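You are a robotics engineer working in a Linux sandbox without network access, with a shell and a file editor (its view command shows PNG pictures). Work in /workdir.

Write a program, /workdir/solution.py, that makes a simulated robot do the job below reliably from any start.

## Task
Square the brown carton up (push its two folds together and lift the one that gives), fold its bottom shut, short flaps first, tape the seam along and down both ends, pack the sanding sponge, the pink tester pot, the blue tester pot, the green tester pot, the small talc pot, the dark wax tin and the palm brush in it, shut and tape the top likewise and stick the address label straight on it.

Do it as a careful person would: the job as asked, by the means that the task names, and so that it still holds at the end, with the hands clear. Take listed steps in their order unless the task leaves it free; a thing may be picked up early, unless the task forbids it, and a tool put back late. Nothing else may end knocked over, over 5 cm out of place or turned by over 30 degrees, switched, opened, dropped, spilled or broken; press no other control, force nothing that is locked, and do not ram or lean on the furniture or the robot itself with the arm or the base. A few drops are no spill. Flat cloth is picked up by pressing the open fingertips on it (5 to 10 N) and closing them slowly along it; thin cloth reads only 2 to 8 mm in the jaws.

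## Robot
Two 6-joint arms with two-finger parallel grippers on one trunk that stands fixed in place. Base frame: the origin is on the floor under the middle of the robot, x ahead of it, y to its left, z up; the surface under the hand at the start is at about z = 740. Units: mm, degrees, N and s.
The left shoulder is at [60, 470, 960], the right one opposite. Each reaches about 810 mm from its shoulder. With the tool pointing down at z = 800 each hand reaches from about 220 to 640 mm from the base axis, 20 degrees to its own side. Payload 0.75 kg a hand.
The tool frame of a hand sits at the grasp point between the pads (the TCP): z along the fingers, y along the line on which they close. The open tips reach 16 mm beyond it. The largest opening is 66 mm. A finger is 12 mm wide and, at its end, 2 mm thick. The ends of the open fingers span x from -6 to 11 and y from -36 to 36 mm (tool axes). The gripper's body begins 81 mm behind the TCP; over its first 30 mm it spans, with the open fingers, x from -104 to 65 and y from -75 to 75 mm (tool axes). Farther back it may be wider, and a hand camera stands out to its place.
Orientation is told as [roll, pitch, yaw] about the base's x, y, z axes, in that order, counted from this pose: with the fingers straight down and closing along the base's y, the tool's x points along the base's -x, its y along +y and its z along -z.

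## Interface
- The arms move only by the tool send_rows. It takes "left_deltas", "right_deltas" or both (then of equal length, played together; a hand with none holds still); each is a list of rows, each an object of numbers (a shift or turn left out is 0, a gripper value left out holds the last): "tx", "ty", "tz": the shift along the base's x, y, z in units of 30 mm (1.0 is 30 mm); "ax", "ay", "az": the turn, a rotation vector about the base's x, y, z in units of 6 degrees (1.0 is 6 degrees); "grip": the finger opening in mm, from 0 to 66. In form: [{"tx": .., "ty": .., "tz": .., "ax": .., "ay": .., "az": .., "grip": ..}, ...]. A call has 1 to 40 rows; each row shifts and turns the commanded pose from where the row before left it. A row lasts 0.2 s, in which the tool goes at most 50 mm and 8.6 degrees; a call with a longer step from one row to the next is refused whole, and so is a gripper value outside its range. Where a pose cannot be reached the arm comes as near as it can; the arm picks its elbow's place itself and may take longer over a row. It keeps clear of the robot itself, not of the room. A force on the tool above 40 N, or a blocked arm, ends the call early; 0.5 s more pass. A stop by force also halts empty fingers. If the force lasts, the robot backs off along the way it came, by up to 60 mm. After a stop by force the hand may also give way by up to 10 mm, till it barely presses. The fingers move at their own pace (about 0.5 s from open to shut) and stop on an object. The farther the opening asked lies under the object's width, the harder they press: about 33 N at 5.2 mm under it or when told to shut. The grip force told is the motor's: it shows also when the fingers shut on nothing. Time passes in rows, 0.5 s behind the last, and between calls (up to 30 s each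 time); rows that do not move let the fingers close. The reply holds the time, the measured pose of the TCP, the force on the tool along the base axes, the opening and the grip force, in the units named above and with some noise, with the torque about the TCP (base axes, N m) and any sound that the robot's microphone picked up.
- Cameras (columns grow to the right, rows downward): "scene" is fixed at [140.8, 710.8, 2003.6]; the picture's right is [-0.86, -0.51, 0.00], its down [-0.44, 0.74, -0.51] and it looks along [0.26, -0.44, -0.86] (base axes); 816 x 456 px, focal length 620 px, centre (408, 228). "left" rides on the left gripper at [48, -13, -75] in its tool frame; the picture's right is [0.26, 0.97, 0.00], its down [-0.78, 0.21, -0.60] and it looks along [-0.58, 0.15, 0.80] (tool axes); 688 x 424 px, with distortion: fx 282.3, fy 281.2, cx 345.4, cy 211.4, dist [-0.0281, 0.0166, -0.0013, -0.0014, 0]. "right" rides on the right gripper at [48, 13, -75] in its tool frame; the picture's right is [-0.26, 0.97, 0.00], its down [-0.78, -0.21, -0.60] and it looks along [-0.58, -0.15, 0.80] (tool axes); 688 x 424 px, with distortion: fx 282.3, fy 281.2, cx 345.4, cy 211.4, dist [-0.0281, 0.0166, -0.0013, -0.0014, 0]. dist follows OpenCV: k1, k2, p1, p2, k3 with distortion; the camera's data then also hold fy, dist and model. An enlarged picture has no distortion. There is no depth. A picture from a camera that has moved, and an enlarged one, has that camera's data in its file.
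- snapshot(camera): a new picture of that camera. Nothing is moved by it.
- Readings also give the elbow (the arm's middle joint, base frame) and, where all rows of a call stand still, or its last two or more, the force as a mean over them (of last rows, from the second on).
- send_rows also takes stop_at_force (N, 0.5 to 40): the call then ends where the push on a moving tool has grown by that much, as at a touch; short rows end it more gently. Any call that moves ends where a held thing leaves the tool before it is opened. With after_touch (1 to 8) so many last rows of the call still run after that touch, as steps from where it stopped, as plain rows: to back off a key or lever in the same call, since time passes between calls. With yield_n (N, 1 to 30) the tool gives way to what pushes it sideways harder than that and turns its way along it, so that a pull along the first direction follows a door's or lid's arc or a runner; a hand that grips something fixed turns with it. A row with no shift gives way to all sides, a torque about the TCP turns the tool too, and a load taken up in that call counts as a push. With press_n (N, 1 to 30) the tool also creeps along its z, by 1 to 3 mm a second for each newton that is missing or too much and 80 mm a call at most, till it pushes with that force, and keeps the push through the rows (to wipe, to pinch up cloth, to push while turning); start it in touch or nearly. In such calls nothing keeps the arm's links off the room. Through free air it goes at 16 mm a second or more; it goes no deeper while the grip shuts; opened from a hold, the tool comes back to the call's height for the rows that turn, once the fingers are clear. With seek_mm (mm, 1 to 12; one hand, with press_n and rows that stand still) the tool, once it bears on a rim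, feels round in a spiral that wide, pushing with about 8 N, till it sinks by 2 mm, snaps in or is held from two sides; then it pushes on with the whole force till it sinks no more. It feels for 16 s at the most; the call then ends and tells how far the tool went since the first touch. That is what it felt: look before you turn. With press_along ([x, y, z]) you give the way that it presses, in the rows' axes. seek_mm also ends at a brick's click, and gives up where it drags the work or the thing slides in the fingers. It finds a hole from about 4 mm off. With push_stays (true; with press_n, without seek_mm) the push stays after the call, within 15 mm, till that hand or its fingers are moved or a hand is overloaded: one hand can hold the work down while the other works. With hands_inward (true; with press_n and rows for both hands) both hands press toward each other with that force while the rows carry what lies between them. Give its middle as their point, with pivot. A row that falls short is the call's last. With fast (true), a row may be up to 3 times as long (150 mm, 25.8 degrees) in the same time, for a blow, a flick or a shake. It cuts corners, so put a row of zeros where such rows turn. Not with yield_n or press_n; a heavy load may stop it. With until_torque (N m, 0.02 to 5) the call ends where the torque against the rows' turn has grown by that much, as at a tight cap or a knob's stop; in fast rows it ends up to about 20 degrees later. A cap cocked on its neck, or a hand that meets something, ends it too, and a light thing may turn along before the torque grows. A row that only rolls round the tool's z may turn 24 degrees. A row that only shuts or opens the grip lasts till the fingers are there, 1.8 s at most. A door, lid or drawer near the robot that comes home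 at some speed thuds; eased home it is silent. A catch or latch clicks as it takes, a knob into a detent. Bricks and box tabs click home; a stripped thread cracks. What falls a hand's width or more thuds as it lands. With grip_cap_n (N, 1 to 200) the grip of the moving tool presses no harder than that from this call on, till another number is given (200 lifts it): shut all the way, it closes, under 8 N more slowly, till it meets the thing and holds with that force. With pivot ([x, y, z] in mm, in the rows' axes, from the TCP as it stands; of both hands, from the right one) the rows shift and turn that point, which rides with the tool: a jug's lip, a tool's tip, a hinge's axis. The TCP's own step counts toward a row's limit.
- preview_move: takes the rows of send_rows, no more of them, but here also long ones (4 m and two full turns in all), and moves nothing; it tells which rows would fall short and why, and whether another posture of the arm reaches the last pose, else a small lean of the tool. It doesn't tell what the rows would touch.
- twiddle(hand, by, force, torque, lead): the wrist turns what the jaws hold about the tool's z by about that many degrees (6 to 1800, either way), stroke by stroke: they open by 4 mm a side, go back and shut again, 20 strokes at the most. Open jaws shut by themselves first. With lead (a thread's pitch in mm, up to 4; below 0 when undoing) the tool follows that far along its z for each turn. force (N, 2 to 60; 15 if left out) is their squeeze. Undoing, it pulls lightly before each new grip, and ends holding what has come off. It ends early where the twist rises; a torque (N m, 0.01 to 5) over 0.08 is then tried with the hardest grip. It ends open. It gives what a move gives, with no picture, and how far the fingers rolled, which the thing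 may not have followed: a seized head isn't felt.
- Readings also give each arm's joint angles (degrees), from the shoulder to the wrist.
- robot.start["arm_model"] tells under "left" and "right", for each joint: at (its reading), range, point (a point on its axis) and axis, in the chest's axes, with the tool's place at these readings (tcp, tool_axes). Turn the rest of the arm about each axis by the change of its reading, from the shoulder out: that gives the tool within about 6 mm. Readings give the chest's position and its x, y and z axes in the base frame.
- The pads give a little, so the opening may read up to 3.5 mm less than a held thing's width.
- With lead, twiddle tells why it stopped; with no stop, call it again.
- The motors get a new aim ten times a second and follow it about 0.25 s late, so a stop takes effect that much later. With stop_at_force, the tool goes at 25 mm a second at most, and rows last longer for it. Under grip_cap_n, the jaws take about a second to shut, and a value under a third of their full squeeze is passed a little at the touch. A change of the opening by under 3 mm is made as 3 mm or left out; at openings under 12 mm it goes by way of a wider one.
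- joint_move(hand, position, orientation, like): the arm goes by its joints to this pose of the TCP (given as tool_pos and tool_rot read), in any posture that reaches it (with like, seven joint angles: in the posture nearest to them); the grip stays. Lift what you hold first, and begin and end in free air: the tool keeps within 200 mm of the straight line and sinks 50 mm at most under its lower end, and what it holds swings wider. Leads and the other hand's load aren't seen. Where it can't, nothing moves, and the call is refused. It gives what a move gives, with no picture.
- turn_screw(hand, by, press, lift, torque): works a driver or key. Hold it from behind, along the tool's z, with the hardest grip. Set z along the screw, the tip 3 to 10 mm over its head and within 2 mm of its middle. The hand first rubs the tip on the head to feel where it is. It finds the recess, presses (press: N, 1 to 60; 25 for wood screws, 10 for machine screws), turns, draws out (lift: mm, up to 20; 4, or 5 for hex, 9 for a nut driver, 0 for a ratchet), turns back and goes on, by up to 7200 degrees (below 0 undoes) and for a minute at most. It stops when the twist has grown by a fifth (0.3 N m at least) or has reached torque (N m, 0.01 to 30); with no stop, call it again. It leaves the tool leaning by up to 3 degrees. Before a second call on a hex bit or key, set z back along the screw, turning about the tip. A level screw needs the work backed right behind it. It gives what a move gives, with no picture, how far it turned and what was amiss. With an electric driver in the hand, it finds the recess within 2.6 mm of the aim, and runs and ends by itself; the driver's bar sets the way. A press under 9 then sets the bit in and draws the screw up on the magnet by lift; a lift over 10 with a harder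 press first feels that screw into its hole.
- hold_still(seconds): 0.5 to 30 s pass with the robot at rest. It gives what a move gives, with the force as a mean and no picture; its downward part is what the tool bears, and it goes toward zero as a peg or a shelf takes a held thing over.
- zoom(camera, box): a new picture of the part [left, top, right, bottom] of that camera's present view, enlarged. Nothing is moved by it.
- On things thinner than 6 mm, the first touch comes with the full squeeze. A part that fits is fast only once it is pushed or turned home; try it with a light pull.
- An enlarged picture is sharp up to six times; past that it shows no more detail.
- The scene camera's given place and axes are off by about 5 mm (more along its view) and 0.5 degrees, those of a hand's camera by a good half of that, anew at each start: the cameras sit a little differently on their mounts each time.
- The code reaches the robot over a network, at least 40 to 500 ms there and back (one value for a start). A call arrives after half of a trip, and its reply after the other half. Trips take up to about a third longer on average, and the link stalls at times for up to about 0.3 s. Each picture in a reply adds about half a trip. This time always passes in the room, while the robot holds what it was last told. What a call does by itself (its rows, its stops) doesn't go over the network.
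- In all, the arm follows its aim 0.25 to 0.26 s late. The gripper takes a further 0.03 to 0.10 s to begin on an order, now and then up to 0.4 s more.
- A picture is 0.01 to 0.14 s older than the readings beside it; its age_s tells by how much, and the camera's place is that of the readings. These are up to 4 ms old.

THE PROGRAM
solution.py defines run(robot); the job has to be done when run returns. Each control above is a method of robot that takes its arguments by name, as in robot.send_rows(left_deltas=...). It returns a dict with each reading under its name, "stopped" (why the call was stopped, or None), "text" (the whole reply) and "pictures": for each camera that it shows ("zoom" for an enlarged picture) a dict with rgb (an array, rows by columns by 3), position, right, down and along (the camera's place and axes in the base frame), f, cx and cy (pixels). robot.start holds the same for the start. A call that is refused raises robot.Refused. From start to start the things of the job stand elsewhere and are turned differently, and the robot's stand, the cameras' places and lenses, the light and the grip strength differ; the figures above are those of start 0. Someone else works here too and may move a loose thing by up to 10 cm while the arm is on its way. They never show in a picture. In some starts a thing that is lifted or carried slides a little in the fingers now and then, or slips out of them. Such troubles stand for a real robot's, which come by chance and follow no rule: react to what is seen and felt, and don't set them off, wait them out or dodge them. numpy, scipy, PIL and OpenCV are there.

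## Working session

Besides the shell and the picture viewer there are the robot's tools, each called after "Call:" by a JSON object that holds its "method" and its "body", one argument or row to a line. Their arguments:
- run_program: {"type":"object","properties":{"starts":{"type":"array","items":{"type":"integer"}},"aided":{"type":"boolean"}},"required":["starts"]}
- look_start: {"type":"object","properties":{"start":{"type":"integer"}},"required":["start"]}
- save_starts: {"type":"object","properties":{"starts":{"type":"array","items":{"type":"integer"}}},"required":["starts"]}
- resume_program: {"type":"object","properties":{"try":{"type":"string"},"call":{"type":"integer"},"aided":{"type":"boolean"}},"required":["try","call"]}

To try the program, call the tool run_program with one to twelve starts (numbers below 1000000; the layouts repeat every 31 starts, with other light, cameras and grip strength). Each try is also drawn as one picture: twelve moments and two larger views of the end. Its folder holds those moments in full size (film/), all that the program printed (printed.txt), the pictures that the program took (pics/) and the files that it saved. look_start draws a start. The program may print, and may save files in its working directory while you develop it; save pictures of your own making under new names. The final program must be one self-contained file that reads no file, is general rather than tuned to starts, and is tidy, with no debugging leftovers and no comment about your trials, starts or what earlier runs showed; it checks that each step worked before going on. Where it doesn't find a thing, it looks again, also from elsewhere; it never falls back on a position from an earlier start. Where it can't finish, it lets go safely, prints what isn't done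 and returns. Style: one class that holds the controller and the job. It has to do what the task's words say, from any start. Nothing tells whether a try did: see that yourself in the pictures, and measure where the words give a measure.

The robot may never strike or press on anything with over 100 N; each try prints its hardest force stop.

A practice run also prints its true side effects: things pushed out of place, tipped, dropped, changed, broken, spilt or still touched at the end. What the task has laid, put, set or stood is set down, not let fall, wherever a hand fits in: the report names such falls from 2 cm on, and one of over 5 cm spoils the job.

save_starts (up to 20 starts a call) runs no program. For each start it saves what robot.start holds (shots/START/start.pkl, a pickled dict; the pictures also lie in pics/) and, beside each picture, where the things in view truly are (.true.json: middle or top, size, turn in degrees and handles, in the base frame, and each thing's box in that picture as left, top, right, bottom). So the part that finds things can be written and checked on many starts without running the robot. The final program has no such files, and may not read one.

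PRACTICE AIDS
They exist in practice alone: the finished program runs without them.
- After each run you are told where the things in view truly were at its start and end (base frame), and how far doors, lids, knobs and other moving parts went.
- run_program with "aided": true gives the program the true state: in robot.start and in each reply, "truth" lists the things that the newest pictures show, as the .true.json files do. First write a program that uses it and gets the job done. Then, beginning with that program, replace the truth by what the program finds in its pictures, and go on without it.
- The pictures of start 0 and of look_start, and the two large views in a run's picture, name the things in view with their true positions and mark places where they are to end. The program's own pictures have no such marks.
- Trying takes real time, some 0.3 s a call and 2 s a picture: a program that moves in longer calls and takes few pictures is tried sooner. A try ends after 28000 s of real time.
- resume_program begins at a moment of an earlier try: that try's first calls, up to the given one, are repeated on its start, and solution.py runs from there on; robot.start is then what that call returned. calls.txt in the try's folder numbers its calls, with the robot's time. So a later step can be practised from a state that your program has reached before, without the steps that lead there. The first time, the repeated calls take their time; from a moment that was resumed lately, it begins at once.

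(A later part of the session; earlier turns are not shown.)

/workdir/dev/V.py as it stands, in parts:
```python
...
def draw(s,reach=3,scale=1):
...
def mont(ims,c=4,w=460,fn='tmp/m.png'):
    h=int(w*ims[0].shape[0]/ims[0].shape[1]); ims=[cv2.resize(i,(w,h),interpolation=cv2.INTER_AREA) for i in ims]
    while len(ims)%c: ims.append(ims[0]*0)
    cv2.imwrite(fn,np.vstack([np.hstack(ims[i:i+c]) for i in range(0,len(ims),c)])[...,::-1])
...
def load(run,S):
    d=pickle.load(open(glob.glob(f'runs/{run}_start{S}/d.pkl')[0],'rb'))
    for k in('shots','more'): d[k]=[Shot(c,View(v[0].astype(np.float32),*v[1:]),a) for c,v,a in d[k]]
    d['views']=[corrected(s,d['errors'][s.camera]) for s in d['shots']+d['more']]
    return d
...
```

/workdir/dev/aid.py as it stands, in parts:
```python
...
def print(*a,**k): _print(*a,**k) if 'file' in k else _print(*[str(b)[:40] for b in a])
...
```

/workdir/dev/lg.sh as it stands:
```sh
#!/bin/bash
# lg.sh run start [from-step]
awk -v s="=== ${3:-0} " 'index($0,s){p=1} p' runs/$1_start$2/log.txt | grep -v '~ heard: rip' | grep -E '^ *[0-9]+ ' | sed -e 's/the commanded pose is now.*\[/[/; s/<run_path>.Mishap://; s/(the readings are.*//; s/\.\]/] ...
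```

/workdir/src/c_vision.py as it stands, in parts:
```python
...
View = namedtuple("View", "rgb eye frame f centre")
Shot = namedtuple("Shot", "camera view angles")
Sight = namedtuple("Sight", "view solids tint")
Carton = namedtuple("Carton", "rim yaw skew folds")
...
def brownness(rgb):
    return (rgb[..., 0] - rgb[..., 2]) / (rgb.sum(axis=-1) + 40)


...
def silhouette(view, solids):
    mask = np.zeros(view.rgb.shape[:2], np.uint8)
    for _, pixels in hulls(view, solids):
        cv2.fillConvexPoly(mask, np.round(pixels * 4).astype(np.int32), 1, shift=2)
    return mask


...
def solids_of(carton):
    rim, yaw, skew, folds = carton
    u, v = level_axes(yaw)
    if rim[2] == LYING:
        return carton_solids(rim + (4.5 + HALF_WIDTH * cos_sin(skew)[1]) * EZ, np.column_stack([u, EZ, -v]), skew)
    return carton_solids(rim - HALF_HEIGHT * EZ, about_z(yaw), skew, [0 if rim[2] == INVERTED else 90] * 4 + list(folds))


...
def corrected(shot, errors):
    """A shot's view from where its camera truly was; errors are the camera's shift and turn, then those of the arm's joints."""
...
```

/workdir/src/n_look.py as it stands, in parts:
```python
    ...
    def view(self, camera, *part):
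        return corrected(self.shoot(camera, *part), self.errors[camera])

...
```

```bash
cd /workdir; cat src/c_vision.py src/o_plan.py; cat dev/V.py; echo; dev/lg.sh 084 12 | head -20; dev/lg.sh 084 17 | head -60
```

```text
# ---- Seeing: things are unions of convex solids whose outline is fitted to the edges of a tint in pictures ----

View = namedtuple("View", "rgb eye frame f centre")
Shot = namedtuple("Shot", "camera view angles")
Sight = namedtuple("Sight", "view solids tint")
Carton = namedtuple("Carton", "rim yaw skew folds")
CUBE = np.array([(x, y, z) for x in (-1, 1) for y in (-1, 1) for z in (-1, 1)], float)
RING = np.array([heading(degrees) for degrees in range(0, 360, 15)])
FINGER = np.array([(x, y, 2) for x in (-7, 7) for y in (-1, 5)] + [(x, y, z) for x, z in ((-18, -85), (20, -45)) for y in (0, 45)], float)
PLAN_STEP = 2.0


def view_of(picture):
    rgb, f, cx, cy = (picture[key] for key in ("rgb", "f", "cx", "cy"))
    if np.any(picture.get("dist", 0)):
        lens = [np.array([[f, 0, cx], [0, fy, cy], [0, 0, 1.0]]) for fy in (picture["fy"], f)]
        rgb = cv2.undistort(rgb, lens[0], np.array(picture["dist"], float), None, lens[1])
    frame = axes(np.array(picture["along"], float), np.array(picture["right"], float))
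    return View(cv2.GaussianBlur(rgb.astype(np.float32), (0, 0), 0.7), np.array(picture["position"], float), frame, f, np.array([cx, cy]) - 0.5)


def project(view, points):
    local = (points - view.eye) @ view.frame
    return view.centre + view.f * local[..., :2] / np.maximum(local[..., 2:], 5.0)


def on_plane(view, pixels, z):
    """Where the rays through pixels meet a level plane."""
    rays = np.concatenate([(pixels - view.centre) / view.f, np.ones_like(pixels[..., :1])], axis=-1) @ view.frame.T
    return view.eye + rays * (z - view.eye[2]) / np.minimum(rays[..., 2:], -1e-3)


def sample(image, pixels):
    x, y = (np.atleast_2d(pixels[..., k]).astype(np.float32) for k in (0, 1))
    return cv2.remap(image, x, y, cv2.INTER_LINEAR, borderMode=cv2.BORDER_CONSTANT).reshape(pixels.shape[:-1] + image.shape[2:])


def brownness(rgb):
    return (rgb[..., 0] - rgb[..., 2]) / (rgb.sum(axis=-1) + 40)


def cuboid(centre, *half_edges):
    return centre + CUBE @ np.array(half_edges)


def cylinder(foot, radius, height):
    return np.vstack([foot + RING * radius, foot + RING * radius + height * EZ])


def hulls(view, solids):
    """For each solid before the camera: the numbers of the corners on its outline, and their pixels."""
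    found, first = [], 0
    for solid in solids:
        if ((solid - view.eye) @ view.frame[:, 2]).min() > 20:
            pixels = project(view, solid)
            order = cv2.convexHull(pixels.astype(np.float32), returnPoints=False)[:, 0]
            found.append((first + order, pixels[order]))
        first += len(solid)
    return found


def silhouette(view, solids):
    mask = np.zeros(view.rgb.shape[:2], np.uint8)
    for _, pixels in hulls(view, solids):
        cv2.fillConvexPoly(mask, np.round(pixels * 4).astype(np.int32), 1, shift=2)
    return mask


def outline(view, solids):
    """Points on the solids' outline: two corners, the share of the way between them, and the outward normal in the picture."""
    parts = [np.zeros((0, 7))]
    for numbers, pixels in hulls(view, solids):
        ends = np.roll(pixels, -1, axis=0)
        lengths = np.linalg.norm(ends - pixels, axis=1) + 1e-6
        passed = np.concatenate([[0], np.cumsum(lengths)])
        along = np.linspace(0, passed[-1], int(np.clip(passed[-1] / 7, 40, 400)), endpoint=False)
        edge = np.searchsorted(passed, along, side="right") - 1
        normals = ((ends - pixels) / lengths[:, None])[edge] @ np.array([[0, -1.0], [1.0, 0]])
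        share = (along - passed[edge]) / lengths[edge]
        parts.append(np.column_stack([numbers[edge], np.roll(numbers, -1)[edge], share, normals,
                                      pixels[edge] + (ends - pixels)[edge] * share[:, None]]))
    points = np.vstack(parts)
    if not len(points):
        return points[:, :5]
    return points[sample(1 - silhouette(view, solids), points[:, 5:] + 2.5 * points[:, 3:5]) > 0, :5]


def outline_pixels(sight, points):
    corners, share = np.vstack(sight.solids), points[:, 2:3]
    ends = corners[points[:, :2].astype(int)]
    depths = np.maximum((ends - sight.view.eye) @ sight.view.frame[:, 2], 5.0)
    share = share * depths[:, :1] / (share * depths[:, :1] + (1 - share) * depths[:, 1:])
    return project(sight.view, ends[:, 0] * (1 - share) + ends[:, 1] * share)


def find_edges(sight, reach):
    """The outline's points near which the tint falls off outward, and how far along its normal each such edge lies."""
    view, solids, tint = sight
    points = outline(view, solids)
    if not len(points):
        return points, np.zeros(0)
    scale = view.f / norm(np.vstack(solids).mean(axis=0) - view.eye)
    span = int(max(3, reach * scale))
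    steps = np.arange(-span - 3, span + 4)
    pixels, normals = outline_pixels(sight, points), points[:, 3:]
    colours = sample(view.rgb, pixels[:, None] + steps[:, None] * normals[:, None])
    tints, light = tint(colours), colours.sum(axis=-1)
    fall = (tints[:, :-6] + tints[:, 1:-5] + tints[:, 2:-4] - tints[:, 4:-2] - tints[:, 5:-1] - tints[:, 6:]) / 3
    fair = (tints[:, :-6] > 0.11) & (light[:, 6:] > 0.4 * light[:, :-6])
    best = np.argmax(fall * fair * (1 - 0.4 * np.abs(steps[3:-3]) / span), axis=1)
    rows, best = np.arange(len(points)), np.clip(best, 1, 2 * span - 1)
    before, peak, after = (fall[rows, best + k] for k in (-1, 0, 1))
    good = fair[rows, best] & (peak > 0.07) & (peak >= np.maximum(before, after))
    out = best - span + 0.5 * (after - before) / np.maximum(2 * peak - before - after, 1e-6)
    return points[good], (np.sum(pixels * normals, axis=1) + out)[good]


def fit(stage, guess, spread, reaches=(30, 20, 12, 6, 3, 3)):
    """The values for which the sights of stage(values) fit their pictures best, and the share of each outline that then fits."""
    guess, spread = np.array(guess, float), np.array(spread, float)
    moved = np.zeros(len(guess))

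    def misses(by, edges):
        return [np.sum(outline_pixels(sight, points) * points[:, 3:], axis=1) - seen
                for sight, (points, seen) in zip(stage(guess + by * spread), edges)]

    for reach in reaches:
        edges = [find_edges(sight, reach) for sight in stage(guess + moved * spread)]
        miss = np.concatenate(misses(moved, edges))
        slopes = np.column_stack([np.concatenate(misses(moved + 0.02 * k, edges)) - miss for k in np.eye(len(guess))]) / 0.02
        change = np.zeros(len(guess))
        for width in np.geomspace(max(reach, 2), max(reach / 6, 1), 6):
            weights = 0.5 / (1 + ((miss + slopes @ change) / width) ** 2) ** 2 / max(1, width / 2) ** 2
            change = -np.linalg.solve((slopes.T * weights) @ slopes + np.eye(len(guess)), (slopes.T * weights) @ miss + moved)
        moved += change
    values = guess + moved * spread
    shares = [np.sum(np.abs(miss) < 2) / max(len(outline(sight.view, sight.solids)), 1)
              for miss, sight in zip(misses(moved, edges), stage(values))]
    return values, np.array(shares)


def carton_solids(centre, frame, skew=90.0, folds=(0.0,) * 8):
    """The carton's walls and flaps; folds are those of the short and then the long flaps, at its lower end and then its upper."""
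    u, v, w = frame.T
    slant = u * cos_sin(skew)[0] + v * cos_sin(skew)[1]
    square = np.cross(slant, w)
    walls = [(side * HALF_LENGTH * u, side * square, HALF_WIDTH * slant, HALF_HEIGHT - 3.5) for side in (-1, 1)]
    walls += [(side * HALF_WIDTH * slant, side * v, HALF_LENGTH * u, HALF_HEIGHT) for side in (-1, 1)]
    solids = [cuboid(centre + middle + 1.8 * out, along, 1.8 * out, HALF_HEIGHT * w) for middle, out, along, _ in walls]
    for end, own in ((-w, folds[:4]), (w, folds[4:])):
        for (middle, out, along, height), fold in zip(walls, own):
            c, s = cos_sin(fold)
            reach, face = (end * c - out * s) * FLAP / 2, (out * c + end * s) * 1.8
            solids.append(cuboid(centre + middle + height * end + reach + face, along - 2 * unit(along), face, reach))
    return solids


def solids_of(carton):
    rim, yaw, skew, folds = carton
    u, v = level_axes(yaw)
    if rim[2] == LYING:
        return carton_solids(rim + (4.5 + HALF_WIDTH * cos_sin(skew)[1]) * EZ, np.column_stack([u, EZ, -v]), skew)
    return carton_solids(rim - HALF_HEIGHT * EZ, about_z(yaw), skew, [0 if rim[2] == INVERTED else 90] * 4 + list(folds))


def seek(sights, evidence, height, radius, step):
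    """The level shift of the solids at which they best cover what the evidence speaks for, and its score (up to 1)."""
    grid = np.arange(-radius, radius + 1, step)
    shifts = np.array([(x, y, 0.0) for x in grid for y in grid])
    total, weight = np.zeros(len(shifts)), np.full(len(shifts), 0.3)
    for view, solids, _ in sights:
        mask = silhouette(view, solids)
        if mask.sum() < 30:
            continue
        width = 2 * int(np.clip(np.sqrt(mask.sum()) / 6, 2, 30)) + 1
        image = np.dstack([evidence(view.rgb), np.ones(mask.shape)]).astype(np.float32)
        for region, sign in ((mask, 1), (cv2.dilate(mask, np.ones((width, width), np.uint8)) - mask, -1)):
            pixels = np.argwhere(region)[:, ::-1]
            points = on_plane(view, pixels[np.random.default_rng(0).integers(len(pixels), size=200)], height) if len(pixels) else None
            if points is not None:
                seen = sample(image, project(view, points + shifts[:, None])).mean(axis=1)
                total += sign * seen[:, 0]
                weight += seen[:, 1] * (sign > 0)
    scores = total / weight
    return shifts[np.argmax(scores)], scores.max()


def looks_brown(rgb):
    return np.clip((brownness(rgb) - 0.09) / 0.07, 0, 1)


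def corrected(shot, errors):
    """A shot's view from where its camera truly was; errors are the camera's shift and turn, then those of the arm's joints."""
    view = shot.view
    if shot.camera == "scene":
        return view._replace(eye=view.eye + errors[:3], frame=turn(errors[3:]) @ view.frame)
    (tip, tool), (true_tip, true_tool) = (forward(shot.camera, shot.angles + by) for by in (0, errors[6:]))
    return view._replace(eye=true_tip + true_tool @ (tool.T @ (view.eye - tip) + errors[:3]),
                         frame=true_tool @ turn(errors[3:6]) @ tool.T @ view.frame)


def blot_fingers(view, tip, tool, gap):
    """Blacks out a hand's own fingers in its view."""
    fingers = [tip + (FINGER + [0, gap / 2, 0]) * [1, side, 1] @ tool.T for side in (-1, 1)]
    return view._replace(rgb=view.rgb * (1 - silhouette(view, fingers))[..., None])


def ground_plan(views, middle, half, z):
    """The points of a level square at a height and what the views show there, in units of the table's colour."""
    grid = np.arange(-half, half + 1, PLAN_STEP)
    points = at_height(middle, z) + grid[:, None, None] * EX + grid[:, None] * EY
    layers = [np.full(points.shape, np.nan)]
    for view in views:
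        layer = sample(view.rgb, project(view, points))
        seen = cv2.erode((layer.sum(axis=-1) > 30).astype(np.uint8), np.ones((3, 3), np.uint8)) > 0
        grey = layer[seen & (np.abs(brownness(layer)) < 0.08)]
        if len(grey) > 1000:
            layers.append(np.where(seen[..., None], layer / np.median(grey, axis=0), np.nan))
    layers = np.sort(layers, axis=0)
    count = np.isfinite(layers).sum(axis=0, keepdims=True)
    middles = [np.take_along_axis(layers, np.maximum(k, 0), axis=0)[0] for k in ((count - 1) // 2, count // 2)]
    return points, np.nan_to_num((middles[0] + middles[1]) / 2, nan=1.0).astype(np.float32)

    # ---- Choosing places ----

    def flat_spot(self):
        """Where the flat carton's middle is to lie for squaring up."""
        x, roll = min(np.clip(self.carton.rim[0], 400, 440), self.leaflet.place[0] - 150), self.blocks["roll"][0]
        return np.array([x, roll[1] + max(282, 248 + np.sqrt(max(76**2 - (roll[0] - x + 38) ** 2, 0))), LYING])

    def work_spot(self, height):
        """Where both hands get at the standing carton."""
        return np.array([max(370, self.bench[0, 0] + 95), max(20, self.blocks["roll"][0][1] + 205), height])

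    def taping_spot(self, height):
        """The place and yaw, beside the gun, at which the arms get round both ends of the carton and can then turn it over."""
        grasp = self.on_gun(self.gun.place, about_z(self.gun.yaw))
        taking = [arm_balls("right", postures("right", pose)[0]) for pose in (grasp, shifted(grasp, 62 * EZ - 12 * EX))]
        things = [self.blocks[name] for name in ("gun", "feeder", "sill", "leaflet")]
        rounds = [(self.blocks["roll"][0], 54)] + [part for name, found in self.goods.items() for part in discs(name, found)]
        edge = np.array([(a, b, 0) for a in np.linspace(-1, 1, 7) for b in np.linspace(-1, 1, 5) if max(abs(a), abs(b)) == 1]) * [*CORNER, 0]
        carried = [gun_balls(GUN_HOLD)]

        def worth(x, y, yaw):
            top, (u, v) = np.array([x, y, height]), level_axes(yaw)
            block, outline = upright_block(top, yaw, *CORNER, height), at_height(top, TABLE + 10) + edge @ about_z(yaw).T
            room = min(x - self.bench[0, 0] - 80, *(block_distance(outline, thing).min() for thing in things),
                       *(block_distance(at_height(middle, TABLE + 10)[None], block)[0] - radius for middle, radius in rounds))
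            least = min(room - 12, *((block_distance(centres, block) - radii).min() for centres, radii in taking))
            if least < -15:
                return least - 100
            for along, up, lean in ((150, -50, 4), (120, 25, 4), (-138, -14, 60), (-136, -60, 54)):
                q = postures("right", self.on_gun(top + along * u + up * EZ, gun_axes(-u, lean)))[0]
                centres, radii = arm_balls("right", q, carried)
                clear = min((block_distance(centres, self.blocks[name]) - radii).min() for name in ("deck", "sill", "back", "feeder"))
                least = min(least, 1.5 * (q[2] - 38), margin(q), 6 * (clear - 2))
            for pose in ((top - 45 * u, tilted(-u, v, 20, 0, 1)), (top + 60 * v + 10 * u, tilted(-u, v, 20, 35, 1))):
                least = min(least, 1.5 * (postures("left", pose)[0][2] - 38))
            if height == INVERTED:
                pinch = corner_pinch(top - 74.5 * EZ, yaw - bearing(CORNER), 0, 25)["left"]
                least = min(least, 3 * (166 - postures("left", pinch)[0][3] % 360))
            return least

        best = max(product(range(340, 561, 20), range(-180, 121, 20), range(-60, -9, 10)), key=lambda spot: worth(*spot))
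        x, y, yaw = max((np.add(best, by) for by in product((-10, 0, 10), (-10, 0, 10), (-5, 0, 5))), key=lambda spot: worth(*spot))
        self.dev_log('taping spot', x, y, yaw, worth(x, y, yaw))
        return np.array([x, y, height]), float(yaw)

    def room_at(self, points, name):
        """How far points lie from the goods other than the named one."""
        others = [part for other, found in self.goods.items() if other != name for part in discs(other, found)]
        return np.min([np.full(len(points), 99.0)] + [np.linalg.norm((points - middle)[:, :2], axis=1) - radius for middle, radius in others], axis=0)

    def out_of_the_way(self, points):
        """How far points lie outside the room that the carton will take, and within the left hand's reach."""
        points, (rim, yaw, skew, _) = points * [1, 1, 0] + TABLE * EZ, self.carton
        away = [np.linalg.norm(points - self.work_spot(TABLE), axis=1) - 165, 660 - np.linalg.norm((points - SHOULDER["left"])[:, :2], axis=1)]
        if skew < 45:
            spot = self.flat_spot()
            away += [block_distance(points, upright_block(rim + (spot - rim) * share, yaw + (-90 - yaw) * share, 205, 141, 900)) - 12 * share
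                     for share in (0, 0.5, 1)]
            away.append(np.linalg.norm(points - spot - [-30, 235, 0], axis=1) - 28)
        return np.min(away, axis=0)
import glob,pickle,sys,json,time
exec(''.join(open(f).read() for f in sorted(glob.glob('src/[a-l]_*.py'))))
np.set_printoptions(precision=2,suppress=True,linewidth=200)
def draw(s,reach=3,scale=1):
    im=s.view.rgb.clip(0,255).astype(np.uint8).copy(); p=outline(s.view,s.solids)
    if len(p):
        for q in outline_pixels(s,p): cv2.circle(im,tuple(int(round(a)) for a in q),1,(255,0,0),-1)
        p,seen=find_edges(s,reach)
        if len(p):
            q=outline_pixels(s,p); q=q+p[:,3:]*(seen-(q*p[:,3:]).sum(1))[:,None]
            for a in q: cv2.circle(im,tuple(int(round(b)) for b in a),1,(0,255,0),-1)
    return im
def mont(ims,c=4,w=460,fn='tmp/m.png'):
    h=int(w*ims[0].shape[0]/ims[0].shape[1]); ims=[cv2.resize(i,(w,h),interpolation=cv2.INTER_AREA) for i in ims]
    while len(ims)%c: ims.append(ims[0]*0)
    cv2.imwrite(fn,np.vstack([np.hstack(ims[i:i+c]) for i in range(0,len(ims),c)])[...,::-1])
def truth(s):
    T={}
    for f in glob.glob(f'shots/{s}/pics/*.true.json'):
        for t in json.load(open(f))['things']: T[t['name']]=t
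    return T
def flat_truth(T):
    i=T['brown carton inside']; u,v=level_axes(i['yaw']); c=np.array(i['top'])+49.5*v+85*u; return np.array([c[0],c[1],i['yaw']])
import os; os.path.exists('tmp/m.png') and os.remove('tmp/m.png')
def load(run,S):
    d=pickle.load(open(glob.glob(f'runs/{run}_start{S}/d.pkl')[0],'rb'))
    for k in('shots','more'): d[k]=[Shot(c,View(v[0].astype(np.float32),*v[1:]),a) for c,v,a in d[k]]
    d['views']=[corrected(s,d['errors'][s.camera]) for s in d['shots']+d['more']]
    return d
def blotted(d):
    return [v if s.camera=='scene' else corrected(s._replace(view=blot_fingers(s.view,*forward(s.camera,s.angles),66)),d['errors'][s.camera]) for s,v in zip(d['shots']+d['more'],d['views'])]
exec(open('dev/aid.py').read().split('import base64')[0].split('np.set_print')[0]+'cs=cos_sin\n'+'def truebox'+open('dev/aid.py').read().split('def truebox')[1].split('import base64')[0])
def loadv(f):
    d=pickle.load(open(f,'rb')); d['views']=[View(cv2.imdecode(np.frombuffer(v[0],np.uint8),1)[...,::-1].astype(np.float32),*v[1:]) for v in d['views']]
    if 'got' in d: d['got']=Carton(*d['got']); d['guesses']=[Carton(*g) for g in d['guesses']]
    return d

 0 === 0 find the things: call 0 real 0 cpu 0
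 0 rough Carton(rim=array([423.3, 50 , 740 ]), yaw=-90.0, skew=2.0, folds=array([0., 0., 0., 0]))
 75 cal [435.3 55.5 -84.8] off [-4.4 1 ] L [-1.5 0.3 0.2 0.8 2.1 -1.6] R [2.1 0.3 0 -4.6 -1.5 -2.5] 030013030005040304354
 75 >> trouble p22 no box
 75 !! LET GO the flat carton is not to be seen ['survey']
 82 rough Carton(rim=array([435.3, 55.5, 740 ]), yaw=np.float64(-84.8380781295033), skew=2.0, folds=array([0., 0., 0., 0]))
 149 cal [438.8 52.5 -85.3] off [-0.9 -2 ] L [-1.1 -0.2 -0.2 1.6 1.4 -0.4] R [1.7 0.3 0 -4.6 -1.4 -2.7] 010112000005240403354
 149 >> trouble p44 no box
 149 !! LET GO the flat carton is not to be seen ['survey']
 156 rough Carton(rim=array([438.8, 52.5, 740 ]), yaw=np.float64(-85.25572210995699), skew=2.0, folds=array([0., 0., 0., 0]))
 223 cal [441.8 51.3 -85.6] off [2.2 -3.2] L [-1.3 -0.6 -0.2 1.8 1.3 -0.7] R [1.3 0.2 0.1 -4.5 -1.5 -2.7] 030102000006030403344
 223 >> trouble p66 no box
 223 !! LET GO the flat carton is not to be seen ['survey']
 230 rough Carton(rim=array([441.8, 51.3, 740 ]), yaw=np.float64(-85.57701770332908), skew=2.0, folds=array([0., 0., 0., 0]))
 303 cal [441 51.5 -85.5] off [1.3 -3 ] L [-1.2 -0.4 -0.2 1.6 1.2 -0.6] R [1.4 0.2 0 -4.5 -1.5 -2.7] 040103100006050304344
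 303 >> trouble p88 no box
 303 !! LET GO the flat carton is not to be seen ['survey']
 310 rough Carton(rim=array([441 , 51.5, 740 ]), yaw=np.float64(-85.49865089729936), skew=2.0, folds=array([0., 0., 0., 0]))
 382 cal [439.5 53.1 -85.3] off [-0.2 -1.4] L [-1.2 -0.2 -0.3 1.6 1.4 -0.3] R [1.6 0.2 0 -4.5 -1.6 -2.7] 000103100006040304345
 382 >> trouble p110 no box
 0 === 0 find the things: call 0 real 0 cpu 0
 0 rough Carton(rim=array([340 , 16.7, 740 ]), yaw=-90.0, skew=2.0, folds=array([0., 0., 0., 0]))
 91 cal [322.4 15.5 -83.8] off [-5.7 0.1] L [1.6 0.6 -0.3 -3.4 0.6 -1.9] R [-0.7 -0.1 -0 1.1 2.5 0.9] 314230403353131474325
 91 tape gun [547 -322] 1 sc 0.96 err [-0 -0] 2.0
 91 label [478 -415] 2 sc 0.53 err [-3 -1] -87.0
 91 leaflet [584 229] 0 sc 0.55
 91 sanding sponge [510 400] 42 sc 1.06 err [3 -2] -141.0
 91 pink tester pot [420 454] 0 sc 0.58 err [5 -1] 
 91 blue tester pot [308 290] 0 sc 0.71 err [1 1] 
 91 green tester pot [348 452] 0 sc 0.63 err [1 -4] 
 91 small talc pot [244 490] 0 sc 0.67 err [3 -0] 
 91 dark wax tin [406 294] 0 sc 0.75 err [2 -4] 
 91 palm brush [274 366] 0 sc 0.77 err [2 -0] 
 91 === 1 square the carton up: call 37 real 121 cpu 10
 105 approach v1 [322 14] -84 sk 1 sh 0.24 | [322 16 748] yaw -83 N+ tilt 0 th 2 
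 115 dragged l [404 165 749] err [4 -2 -10] F [-8 4 7] gap 0.0 r [404 -132 756] err [4 1 -3] F [-8 -4 5] gap 0.0
 121 find v2 [399 17] -90 sk 2 sh 0.46 | [401 18 747] yaw -89 N+ tilt 0 th 2 
 121 --- push: call 50
 127 approach v3 [400 16] -90 sk 2 sh 0.38 | [401 18 747] yaw -89 N+ tilt 0 th 2 
 134 down l [369 242 741] err [1 1 1] F [-1 0 3] gap 0.0 r [371 -206 742] err [1 -0 2] F [-1 -2 7] gap 0.0
 138 touch l [374 230 741] err [6 3 1] F [-4 9 3] gap 0.0 r [374 -193 743] err [4 -4 3] F [-1 -11 1] gap 0.0
 142 22 l [375 231 741] err [6 5 1] F [-2 24 -3] gap 0.0 r [378 -189 777] err [8 -2 7] F [0 -23 -7] gap 0.0
 144 20 l [375 231 741] err [7 5 1] F [-2 22 -0] gap 0.0 r [380 -186 804] err [10 -6 6] F [2 -22 -4] gap 0.0
 146 23 l [374 228 741] err [6 2 1] F [-2 23 -1] gap 0.0 r [377 -178 810] err [8 1 12] F [-1 -22 3] gap 0.0
 177 find v4 [394 -1] -86 sk 86 sh 0.37 | [394 -0 829] yaw -86 N+ tilt 0 th 87 
 177 === 2 stand it bottom up: call 72 real 245 cpu 12
 177 tilt 52 -7.66
 184 approach v5 [395 -7] -87 sk 91 sh 0.25 | [394 -0 828] yaw -86 N+ tilt 0 th 87 
 194 pinched l [283 112 834] err [-1 -2 -0] F [-0 1 2] gap 2.3 r [303 -134 830] err [1 -4 -4] F [3 6 0] gap 2.4
 194 !! limit right [32.2 53 30.2 49.6 128.2 43.2] ['persist', 'persist', 'stand', 'move']
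 201 !! limit right [32.2 53 30.2 49.6 128.2 43.2] ['work', 'persist', 'persist', 'stand']
 201 !! short right row 2 (row 2: joint 5 at its end (1 is at the shoulder); short by 13.0 mm and 5.0 degrees) ['work', 'persist', 'persist', 'stand']
 202 !! limit right [32.2 52.4 34.2 47.7 126 40.1] ['persist', 'persist', 'stand', 'move']
 202 !! stopped stopped in row 5 (right hand): the force on the tool passed its limit at 48 N 
 204 !! limit right [32.2 52.4 34.2 47.7 126 40.1] ['persist', 'persist', 'stand', 'move']
 220 find v6 [400 -67] -87 sk 91 [-18 1 6 17] sh 0.19 | [395 -70 903] yaw -91 V- tilt 12 th 86 bb19 lb-9 rb-5
 227 find v7 [395 -68] -92 sk 87 [-25 13 6 10] sh 0.14 | [395 -70 903] yaw -91 V- tilt 12 th 86 bb19 lb-9 rb-5
 240 find v8 [408 -67] -81 sk 91 [-12 3 9 12] sh 0.10 | [398 -54 905] yaw -93 V- tilt 13 th 80 bb19 lb-9 rb-5
 240 >> trouble p52 [398 -54 905] yaw -93 V- tilt 13 th 80 bb19 lb-9 rb-5
 240 !! LET GO the carton is not to be seen ['stand', 'find_carton']
 252 find v9 [401 -54] -90 sk 88 [-26 -9 13 14] sh 0.15 | [398 -54 905] yaw -93 V- tilt 13 th 80 bb19 lb-9 rb-5
 260 find v10 [395 -66] -93 sk 90 [-30 12 15 8] sh 0.11 | [398 -54 905] yaw -93 V- tilt 14 th 80 bb19 lb-9 rb-5
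 274 find v11 [396 -65] -93 sk 90 [-29 14 4 11] sh 0.10 | [398 -54 905] yaw -93 V- tilt 13 th 80 bb19 lb-9 rb-5
 274 >> trouble p68 [398 -54 905] yaw -93 V- tilt 13 th 80 bb19 lb-9 rb-5
 274 !! LET GO the carton is not to be seen ['find_carton']
 290 find v12 [399 -55] -88 sk 95 [-21 -5 15 9] sh 0.18 | [398 -54 905] yaw -93 V- tilt 13 th 80 bb19 lb-9 rb-5
 298 find v13 [395 -65] -94 sk 90 [-29 10 4 4] sh 0.11 | [398 -54 905] yaw -93 V- tilt 13 th 80 bb19 lb-9 rb-5
 312 find v14 [396 -66] -94 sk 90 [-32 13 4 7] sh 0.10 | [398 -54 905] yaw -93 V- tilt 13 th 80 bb19 lb-9 rb-5
 312 >> trouble p84 [398 -54 905] yaw -93 V- tilt 13 th 80 bb19 lb-9 rb-5
 312 !! LET GO the carton is not to be seen ['find_carton']
 329 find v15 [399 -56] -88 sk 95 [-26 8 14 9] sh 0.16 | [398 -54 905] yaw -93 V- tilt 13 th 80 bb19 lb-9 rb-5
 336 find v16 [395 -66] -94 sk 90 [-30 12 15 9] sh 0.12 | [398 -54 905] yaw -93 V- tilt 13 th 80 bb19 lb-9 rb-5
 350 find v17 [396 -66] -93 sk 90 [-28 10 5 9] sh 0.11 | [398 -56 903] yaw -93 V- tilt 12 th 80 bb19 lb-9 rb-5
 350 >> trouble p100 [398 -56 903] yaw -93 V- tilt 12 th 80 bb19 lb-9 rb-5
 350 !! LET GO the carton is not to be seen ['find_carton']
 367 find v18 [400 -59] -89 sk 92 [-22 -3 12 12] sh 0.18 | [398 -56 903] yaw -93 V- tilt 12 th 80 bb19 lb-9 rb-5
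 374 find v19 [396 -66] -93 sk 89 [-26 12 16 11] sh 0.11 | [398 -56 903] yaw -93 V- tilt 12 th 80 bb19 lb-9 rb-5
 388 find v20 [397 -67] -93 sk 90 [-26 12 3 11] sh 0.12 | [398 -56 903] yaw -93 V- tilt 12 th 80 bb19 lb-9 rb-5
 388 >> trouble p116 [398 -56 903] yaw -93 V- tilt 12 th 80 bb19 lb-9 rb-5
 388 !! LET GO the carton is not to be seen ['find_carton']
```

```bash
cd /workdir; cat > tmp/t.py <<'E'
exec(open('dev/V.py').read())
S=pickle.load(open('runs/084_start12/cal.pkl','rb'))
sh=[Shot(c,View(cv2.imdecode(np.frombuffer(v[0],np.uint8),1)[...,::-1].astype(np.float32),*v[1:]),a) for c,v,a in S]
c=Carton(np.array([439.5,53.1,740]),-85.3,2,np.zeros(4))
E={'scene':np.zeros(6),'left':np.r_[np.zeros(6),-1.2,-.2,-.3,1.6,1.4,-.3],'right':np.r_[np.zeros(6),1.6,.2,0,-4.5,-1.6,-2.7]}
ims=[draw(Sight(corrected(s,E[s.camera]),solids_of(c),brownness),6) for s in sh]
for s in sh: 
    v=corrected(s,E[s.camera]); m=silhouette(v,solids_of(c))>0
    if m.sum(): print(s.camera,np.median(v.rgb[m],axis=0),np.median(brownness(v.rgb[m])).round(2),np.median(brownness(v.rgb[~m])).round(2))
mont([ims[k] for k in (0,1,2,4,6,8,9,11,13,17,19,20)],4,490)
E
python3 tmp/t.py
```

```text
left [161. 146. 112.] 0.11 0.0
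right [152. 120.  83.] 0.17 0.0
left [175. 159. 123.] 0.1 0.0
right [0. 0. 0.] 0.0 0.0
left [173. 157. 121.] 0.11 0.0
right [0. 0. 0.] 0.0 0.0
left [130. 115.  88.] 0.11 -0.01
left [169. 153. 117.] 0.11 -0.01
left [177. 160. 122.] 0.11 0.0
left [169. 152. 116.] 0.11 -0.01
right [155. 125.  89.] 0.16 0.0
left [0. 0. 0.] 0.0 -0.01
right [151. 122.  87.] 0.16 0.0
left [152. 137. 103.] 0.11 -0.01
right [156. 126.  89.] 0.16 0.0
left [139. 125.  93.] 0.12 -0.01
right [149. 120.  85.] 0.16 0.0
right [165. 133.  95.] 0.16 0.0
right [142. 114.  81.] 0.16 0.0
scene [142. 119.  86.] 0.15 -0.01
```

View /workdir/tmp/m.png

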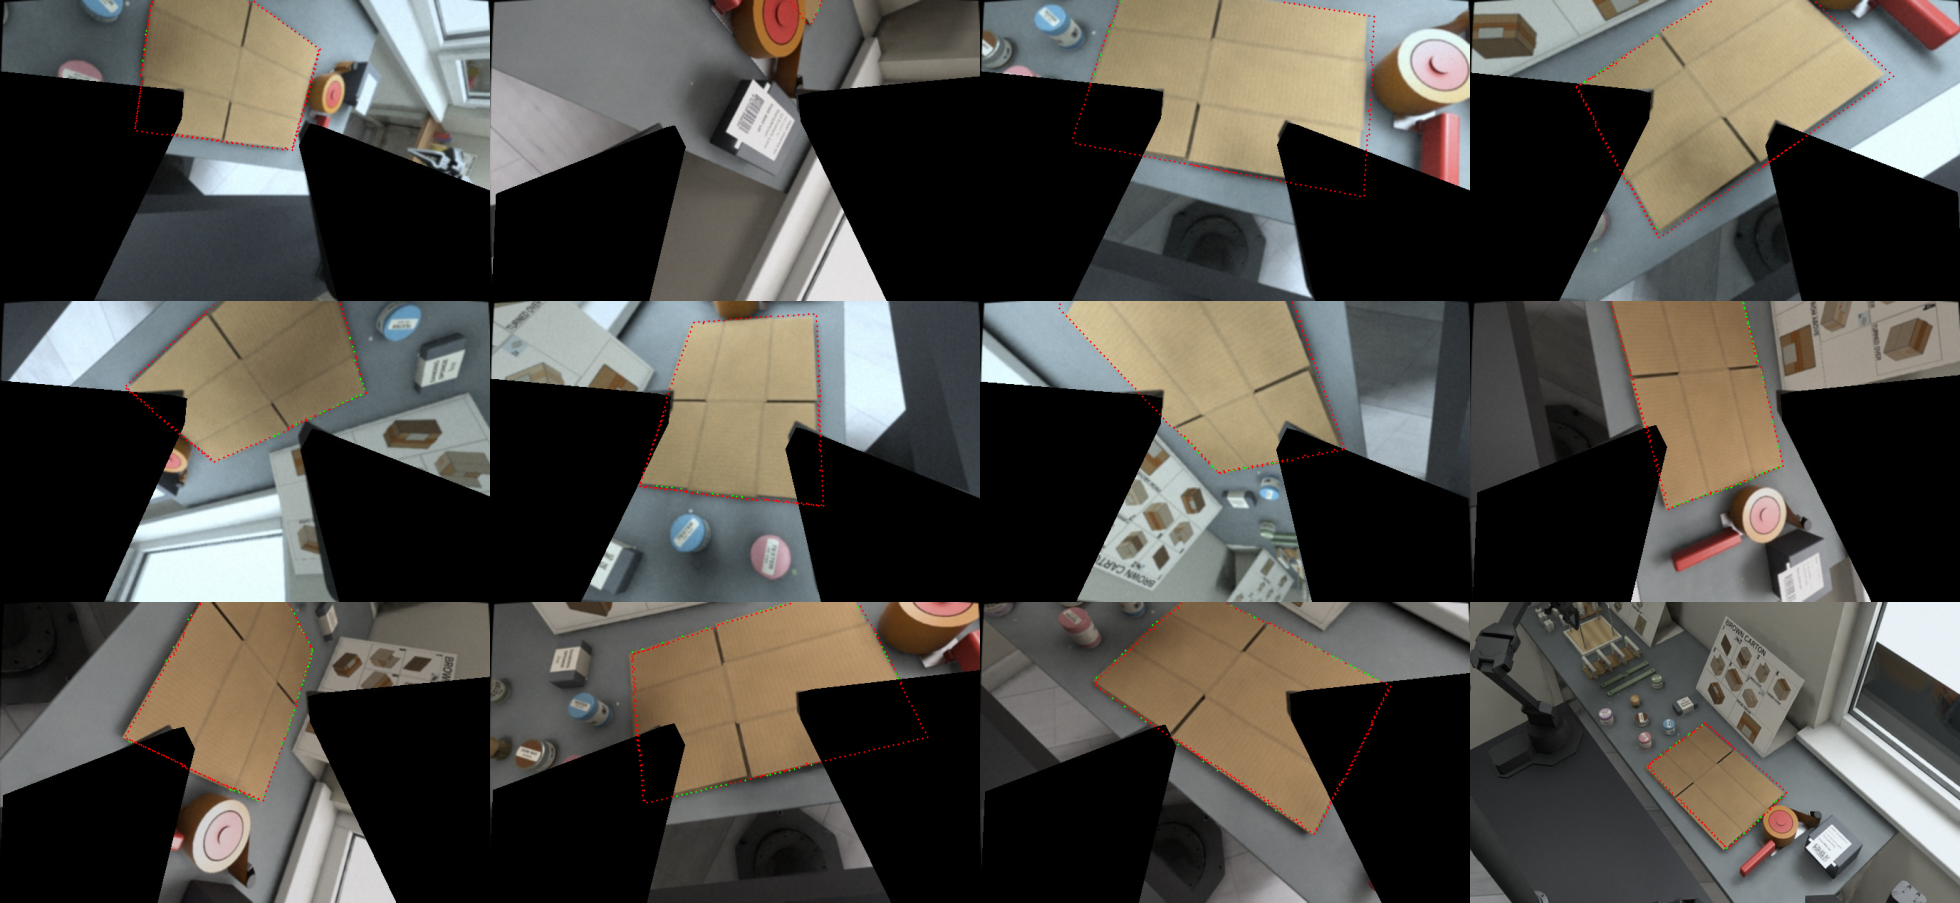

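```bash
cd /workdir; cat > tmp/t.py <<'E'
exec(open('dev/V.py').read())
import re
for f in sorted(glob.glob('runs/08[34]_start*/cal.pkl')):
    S=pickle.load(open(f,'rb'))
    sh=[Shot(c,View(cv2.imdecode(np.frombuffer(v[0],np.uint8),1)[...,::-1].astype(np.float32),*v[1:]),a) for c,v,a in S]
    l=[l for l in open(f.replace('cal.pkl','log.txt')) if ' cal [' in l][-1]; x,y,yaw=map(float,l.split('[')[1].split(']')[0].split())
    c=Carton(np.array([x,y,740]),yaw,2,np.zeros(4)); o=''
    for cam in('scene','left','right'):
        A=[];B=[]
        for s in sh:
            if s.camera==cam:
                m=silhouette(s.view,solids_of(c)); ok=s.view.rgb.sum(-1)>30; A.append(s.view.rgb[(m>0)&ok]); B.append(s.view.rgb[(cv2.dilate(m,np.ones((31,31),np.uint8))>m)&ok])
        A=np.median(np.vstack(A),0);B=np.median(np.vstack(B),0)
        o+=f' | {A[1]:.0f} r{A[0]/A[1]:.2f} b{A[2]/A[1]:.2f} {brownness(A):.2f} t{brownness(B):.2f}'
    print(f[5:-8],o)
E
python3 tmp/t.py; for d in runs/08[34]_start*; do echo -n "${d#runs/} "; grep -B2 -E '^ *[0-9]+  ?tilt ' $d/log.txt | grep -oE 'find v[0-9]+ \[[^]]*\] *-?[0-9]+|tilt [0-9]+ -?[0-9.]+$' | tr '\n' ' '; grep -oE 'leaflet \[[^]]*\]' $d/log.txt; done
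```

```text
083_start0  | 144 r1.22 b0.72 0.16 t0.05 | 144 r1.24 b0.72 0.16 t0.03 | 128 r1.17 b0.73 0.14 t0.05
083_start11  | 170 r1.23 b0.72 0.16 t0.02 | 156 r1.19 b0.74 0.14 t0.02 | 144 r1.23 b0.71 0.16 t0.05
083_start13  | 157 r1.11 b0.75 0.12 t-0.02 | 146 r1.24 b0.70 0.17 t0.03 | 144 r1.25 b0.69 0.17 t0.03
083_start19  | 132 r1.20 b0.74 0.14 t-0.02 | 173 r1.23 b0.74 0.15 t0.02 | 134 r1.19 b0.73 0.14 t0.00
083_start3  | 138 r1.28 b0.70 0.18 t0.05 | 146 r1.21 b0.75 0.14 t0.02 | 146 r1.17 b0.75 0.13 t-0.01
083_start4  | 148 r1.18 b0.72 0.15 t-0.01 | 152 r1.22 b0.73 0.15 t0.02 | 146 r1.23 b0.71 0.16 t0.07
083_start6  | 135 r1.19 b0.73 0.14 t0.02 | 172 r1.25 b0.73 0.16 t0.03 | 139 r1.22 b0.73 0.15 t0.05
083_start9  | 149 r1.21 b0.72 0.16 t0.08 | 149 r1.22 b0.70 0.16 t0.05 | 135 r1.28 b0.67 0.19 t0.06
084_start1  | 160 r1.21 b0.69 0.16 t0.01 | 141 r1.24 b0.70 0.17 t0.05 | 126 r1.25 b0.71 0.17 t0.03
084_start10  | 141 r1.21 b0.72 0.15 t0.06 | 150 r1.17 b0.73 0.14 t-0.00 | 144 r1.23 b0.66 0.18 t0.04
084_start12  | 119 r1.19 b0.72 0.14 t0.00 | 155 r1.10 b0.77 0.11 t-0.04 | 122 r1.24 b0.72 0.16 t0.04
084_start14  | 78 r0.97 b0.97 0.00 t-0.01 | 132 r1.25 b0.70 0.17 t0.03 | 161 r1.20 b0.75 0.14 t0.02
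084_start15  | 92 r1.04 b0.97 0.02 t0.03 | 142 r1.23 b0.71 0.16 t0.03 | 131 r1.25 b0.72 0.16 t0.07
084_start16  | 167 r1.22 b0.73 0.15 t0.01 | 161 r1.22 b0.75 0.15 t0.03 | 151 r1.20 b0.74 0.14 t0.02
084_start17  | 159 r1.14 b0.74 0.13 t-0.03 | 180 r1.24 b0.74 0.16 t0.03 | 148 r1.20 b0.72 0.15 t0.07
084_start18  | 173 r1.16 b0.77 0.12 t-0.00 | 173 r1.21 b0.73 0.15 t0.05 | 145 r1.25 b0.70 0.17 t0.04
084_start2  | 136 r1.18 b0.72 0.14 t0.03 | 151 r1.20 b0.75 0.14 t0.02 | 125 r1.22 b0.73 0.15 t0.03
084_start5  | 182 r1.14 b0.76 0.12 t-0.02 | 143 r1.24 b0.70 0.17 t0.03 | 145 r1.17 b0.74 0.13 t0.01
084_start7  | 140 r1.30 b0.69 0.19 t0.03 | 184 r1.22 b0.72 0.16 t0.02 | 159 r1.25 b0.69 0.17 t0.06
084_start8  | 135 r1.24 b0.71 0.16 t0.02 | 160 r1.21 b0.73 0.15 t0.02 | 146 r1.23 b0.73 0.16 t0.03
083_start0 find v4 [448. -58.] -86 tilt 40 10.31 leaflet [696. 190.]
083_start11 find v4 [426. -65.] -86 tilt 40 8.63 leaflet [708. 126.]
083_start13 find v4 [440.  48.] -89 tilt 36 9.76 leaflet [699. 293.]
leaflet [699. 291.]
083_start19 find v4 [390.  28.] -87 tilt 52 -9.25 leaflet [546. 256.]
083_start3 find v2 [421.  -0.] -83 tilt 44 9.82 leaflet [586. 288.]
083_start4 find v4 [397. -54.] -87 tilt 52 -2.67 leaflet [590. 195.]
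083_start6 find v4 [388. -84.] -89 tilt 52 -6.5 leaflet [542. 159.]
083_start9 find v2 [415.  38.] -84 tilt 48 7.17 leaflet [636. 356.]
084_start1 find v4 [ 415. -124.] -86 tilt 44 9.88 leaflet [594. 176.]
084_start10 find v4 [410. -12.] -89 tilt 44 8.87 leaflet [645. 252.]
084_start12 084_start14 find v2 [437.  50.] -88 tilt 40 17.43 leaflet [650. 296.]
084_start15 find v4 [428.  41.] -87 tilt 44 15.4 leaflet [654. 241.]
084_start16 find v5 [441. -57.] -87 tilt 40 18.78 leaflet [660. 207.]
084_start17 find v4 [394.  -1.] -86 tilt 52 -7.66 leaflet [584. 229.]
084_start18 find v2 [420. -49.] -86 tilt 44 13.9 leaflet [604. 129.]
084_start2 find v4 [402. -85.] -87 tilt 48 0.76 leaflet [554. 136.]
084_start5 find v5 [413.  50.] -91 tilt 44 12.04 leaflet [657. 270.]
084_start7 find v4 [389. 103.] -89 tilt 44 -10.78 leaflet [593. 360.]
084_start8 find v4 [399.  49.] -88 tilt 48 -0.92 leaflet [597. 322.]
```

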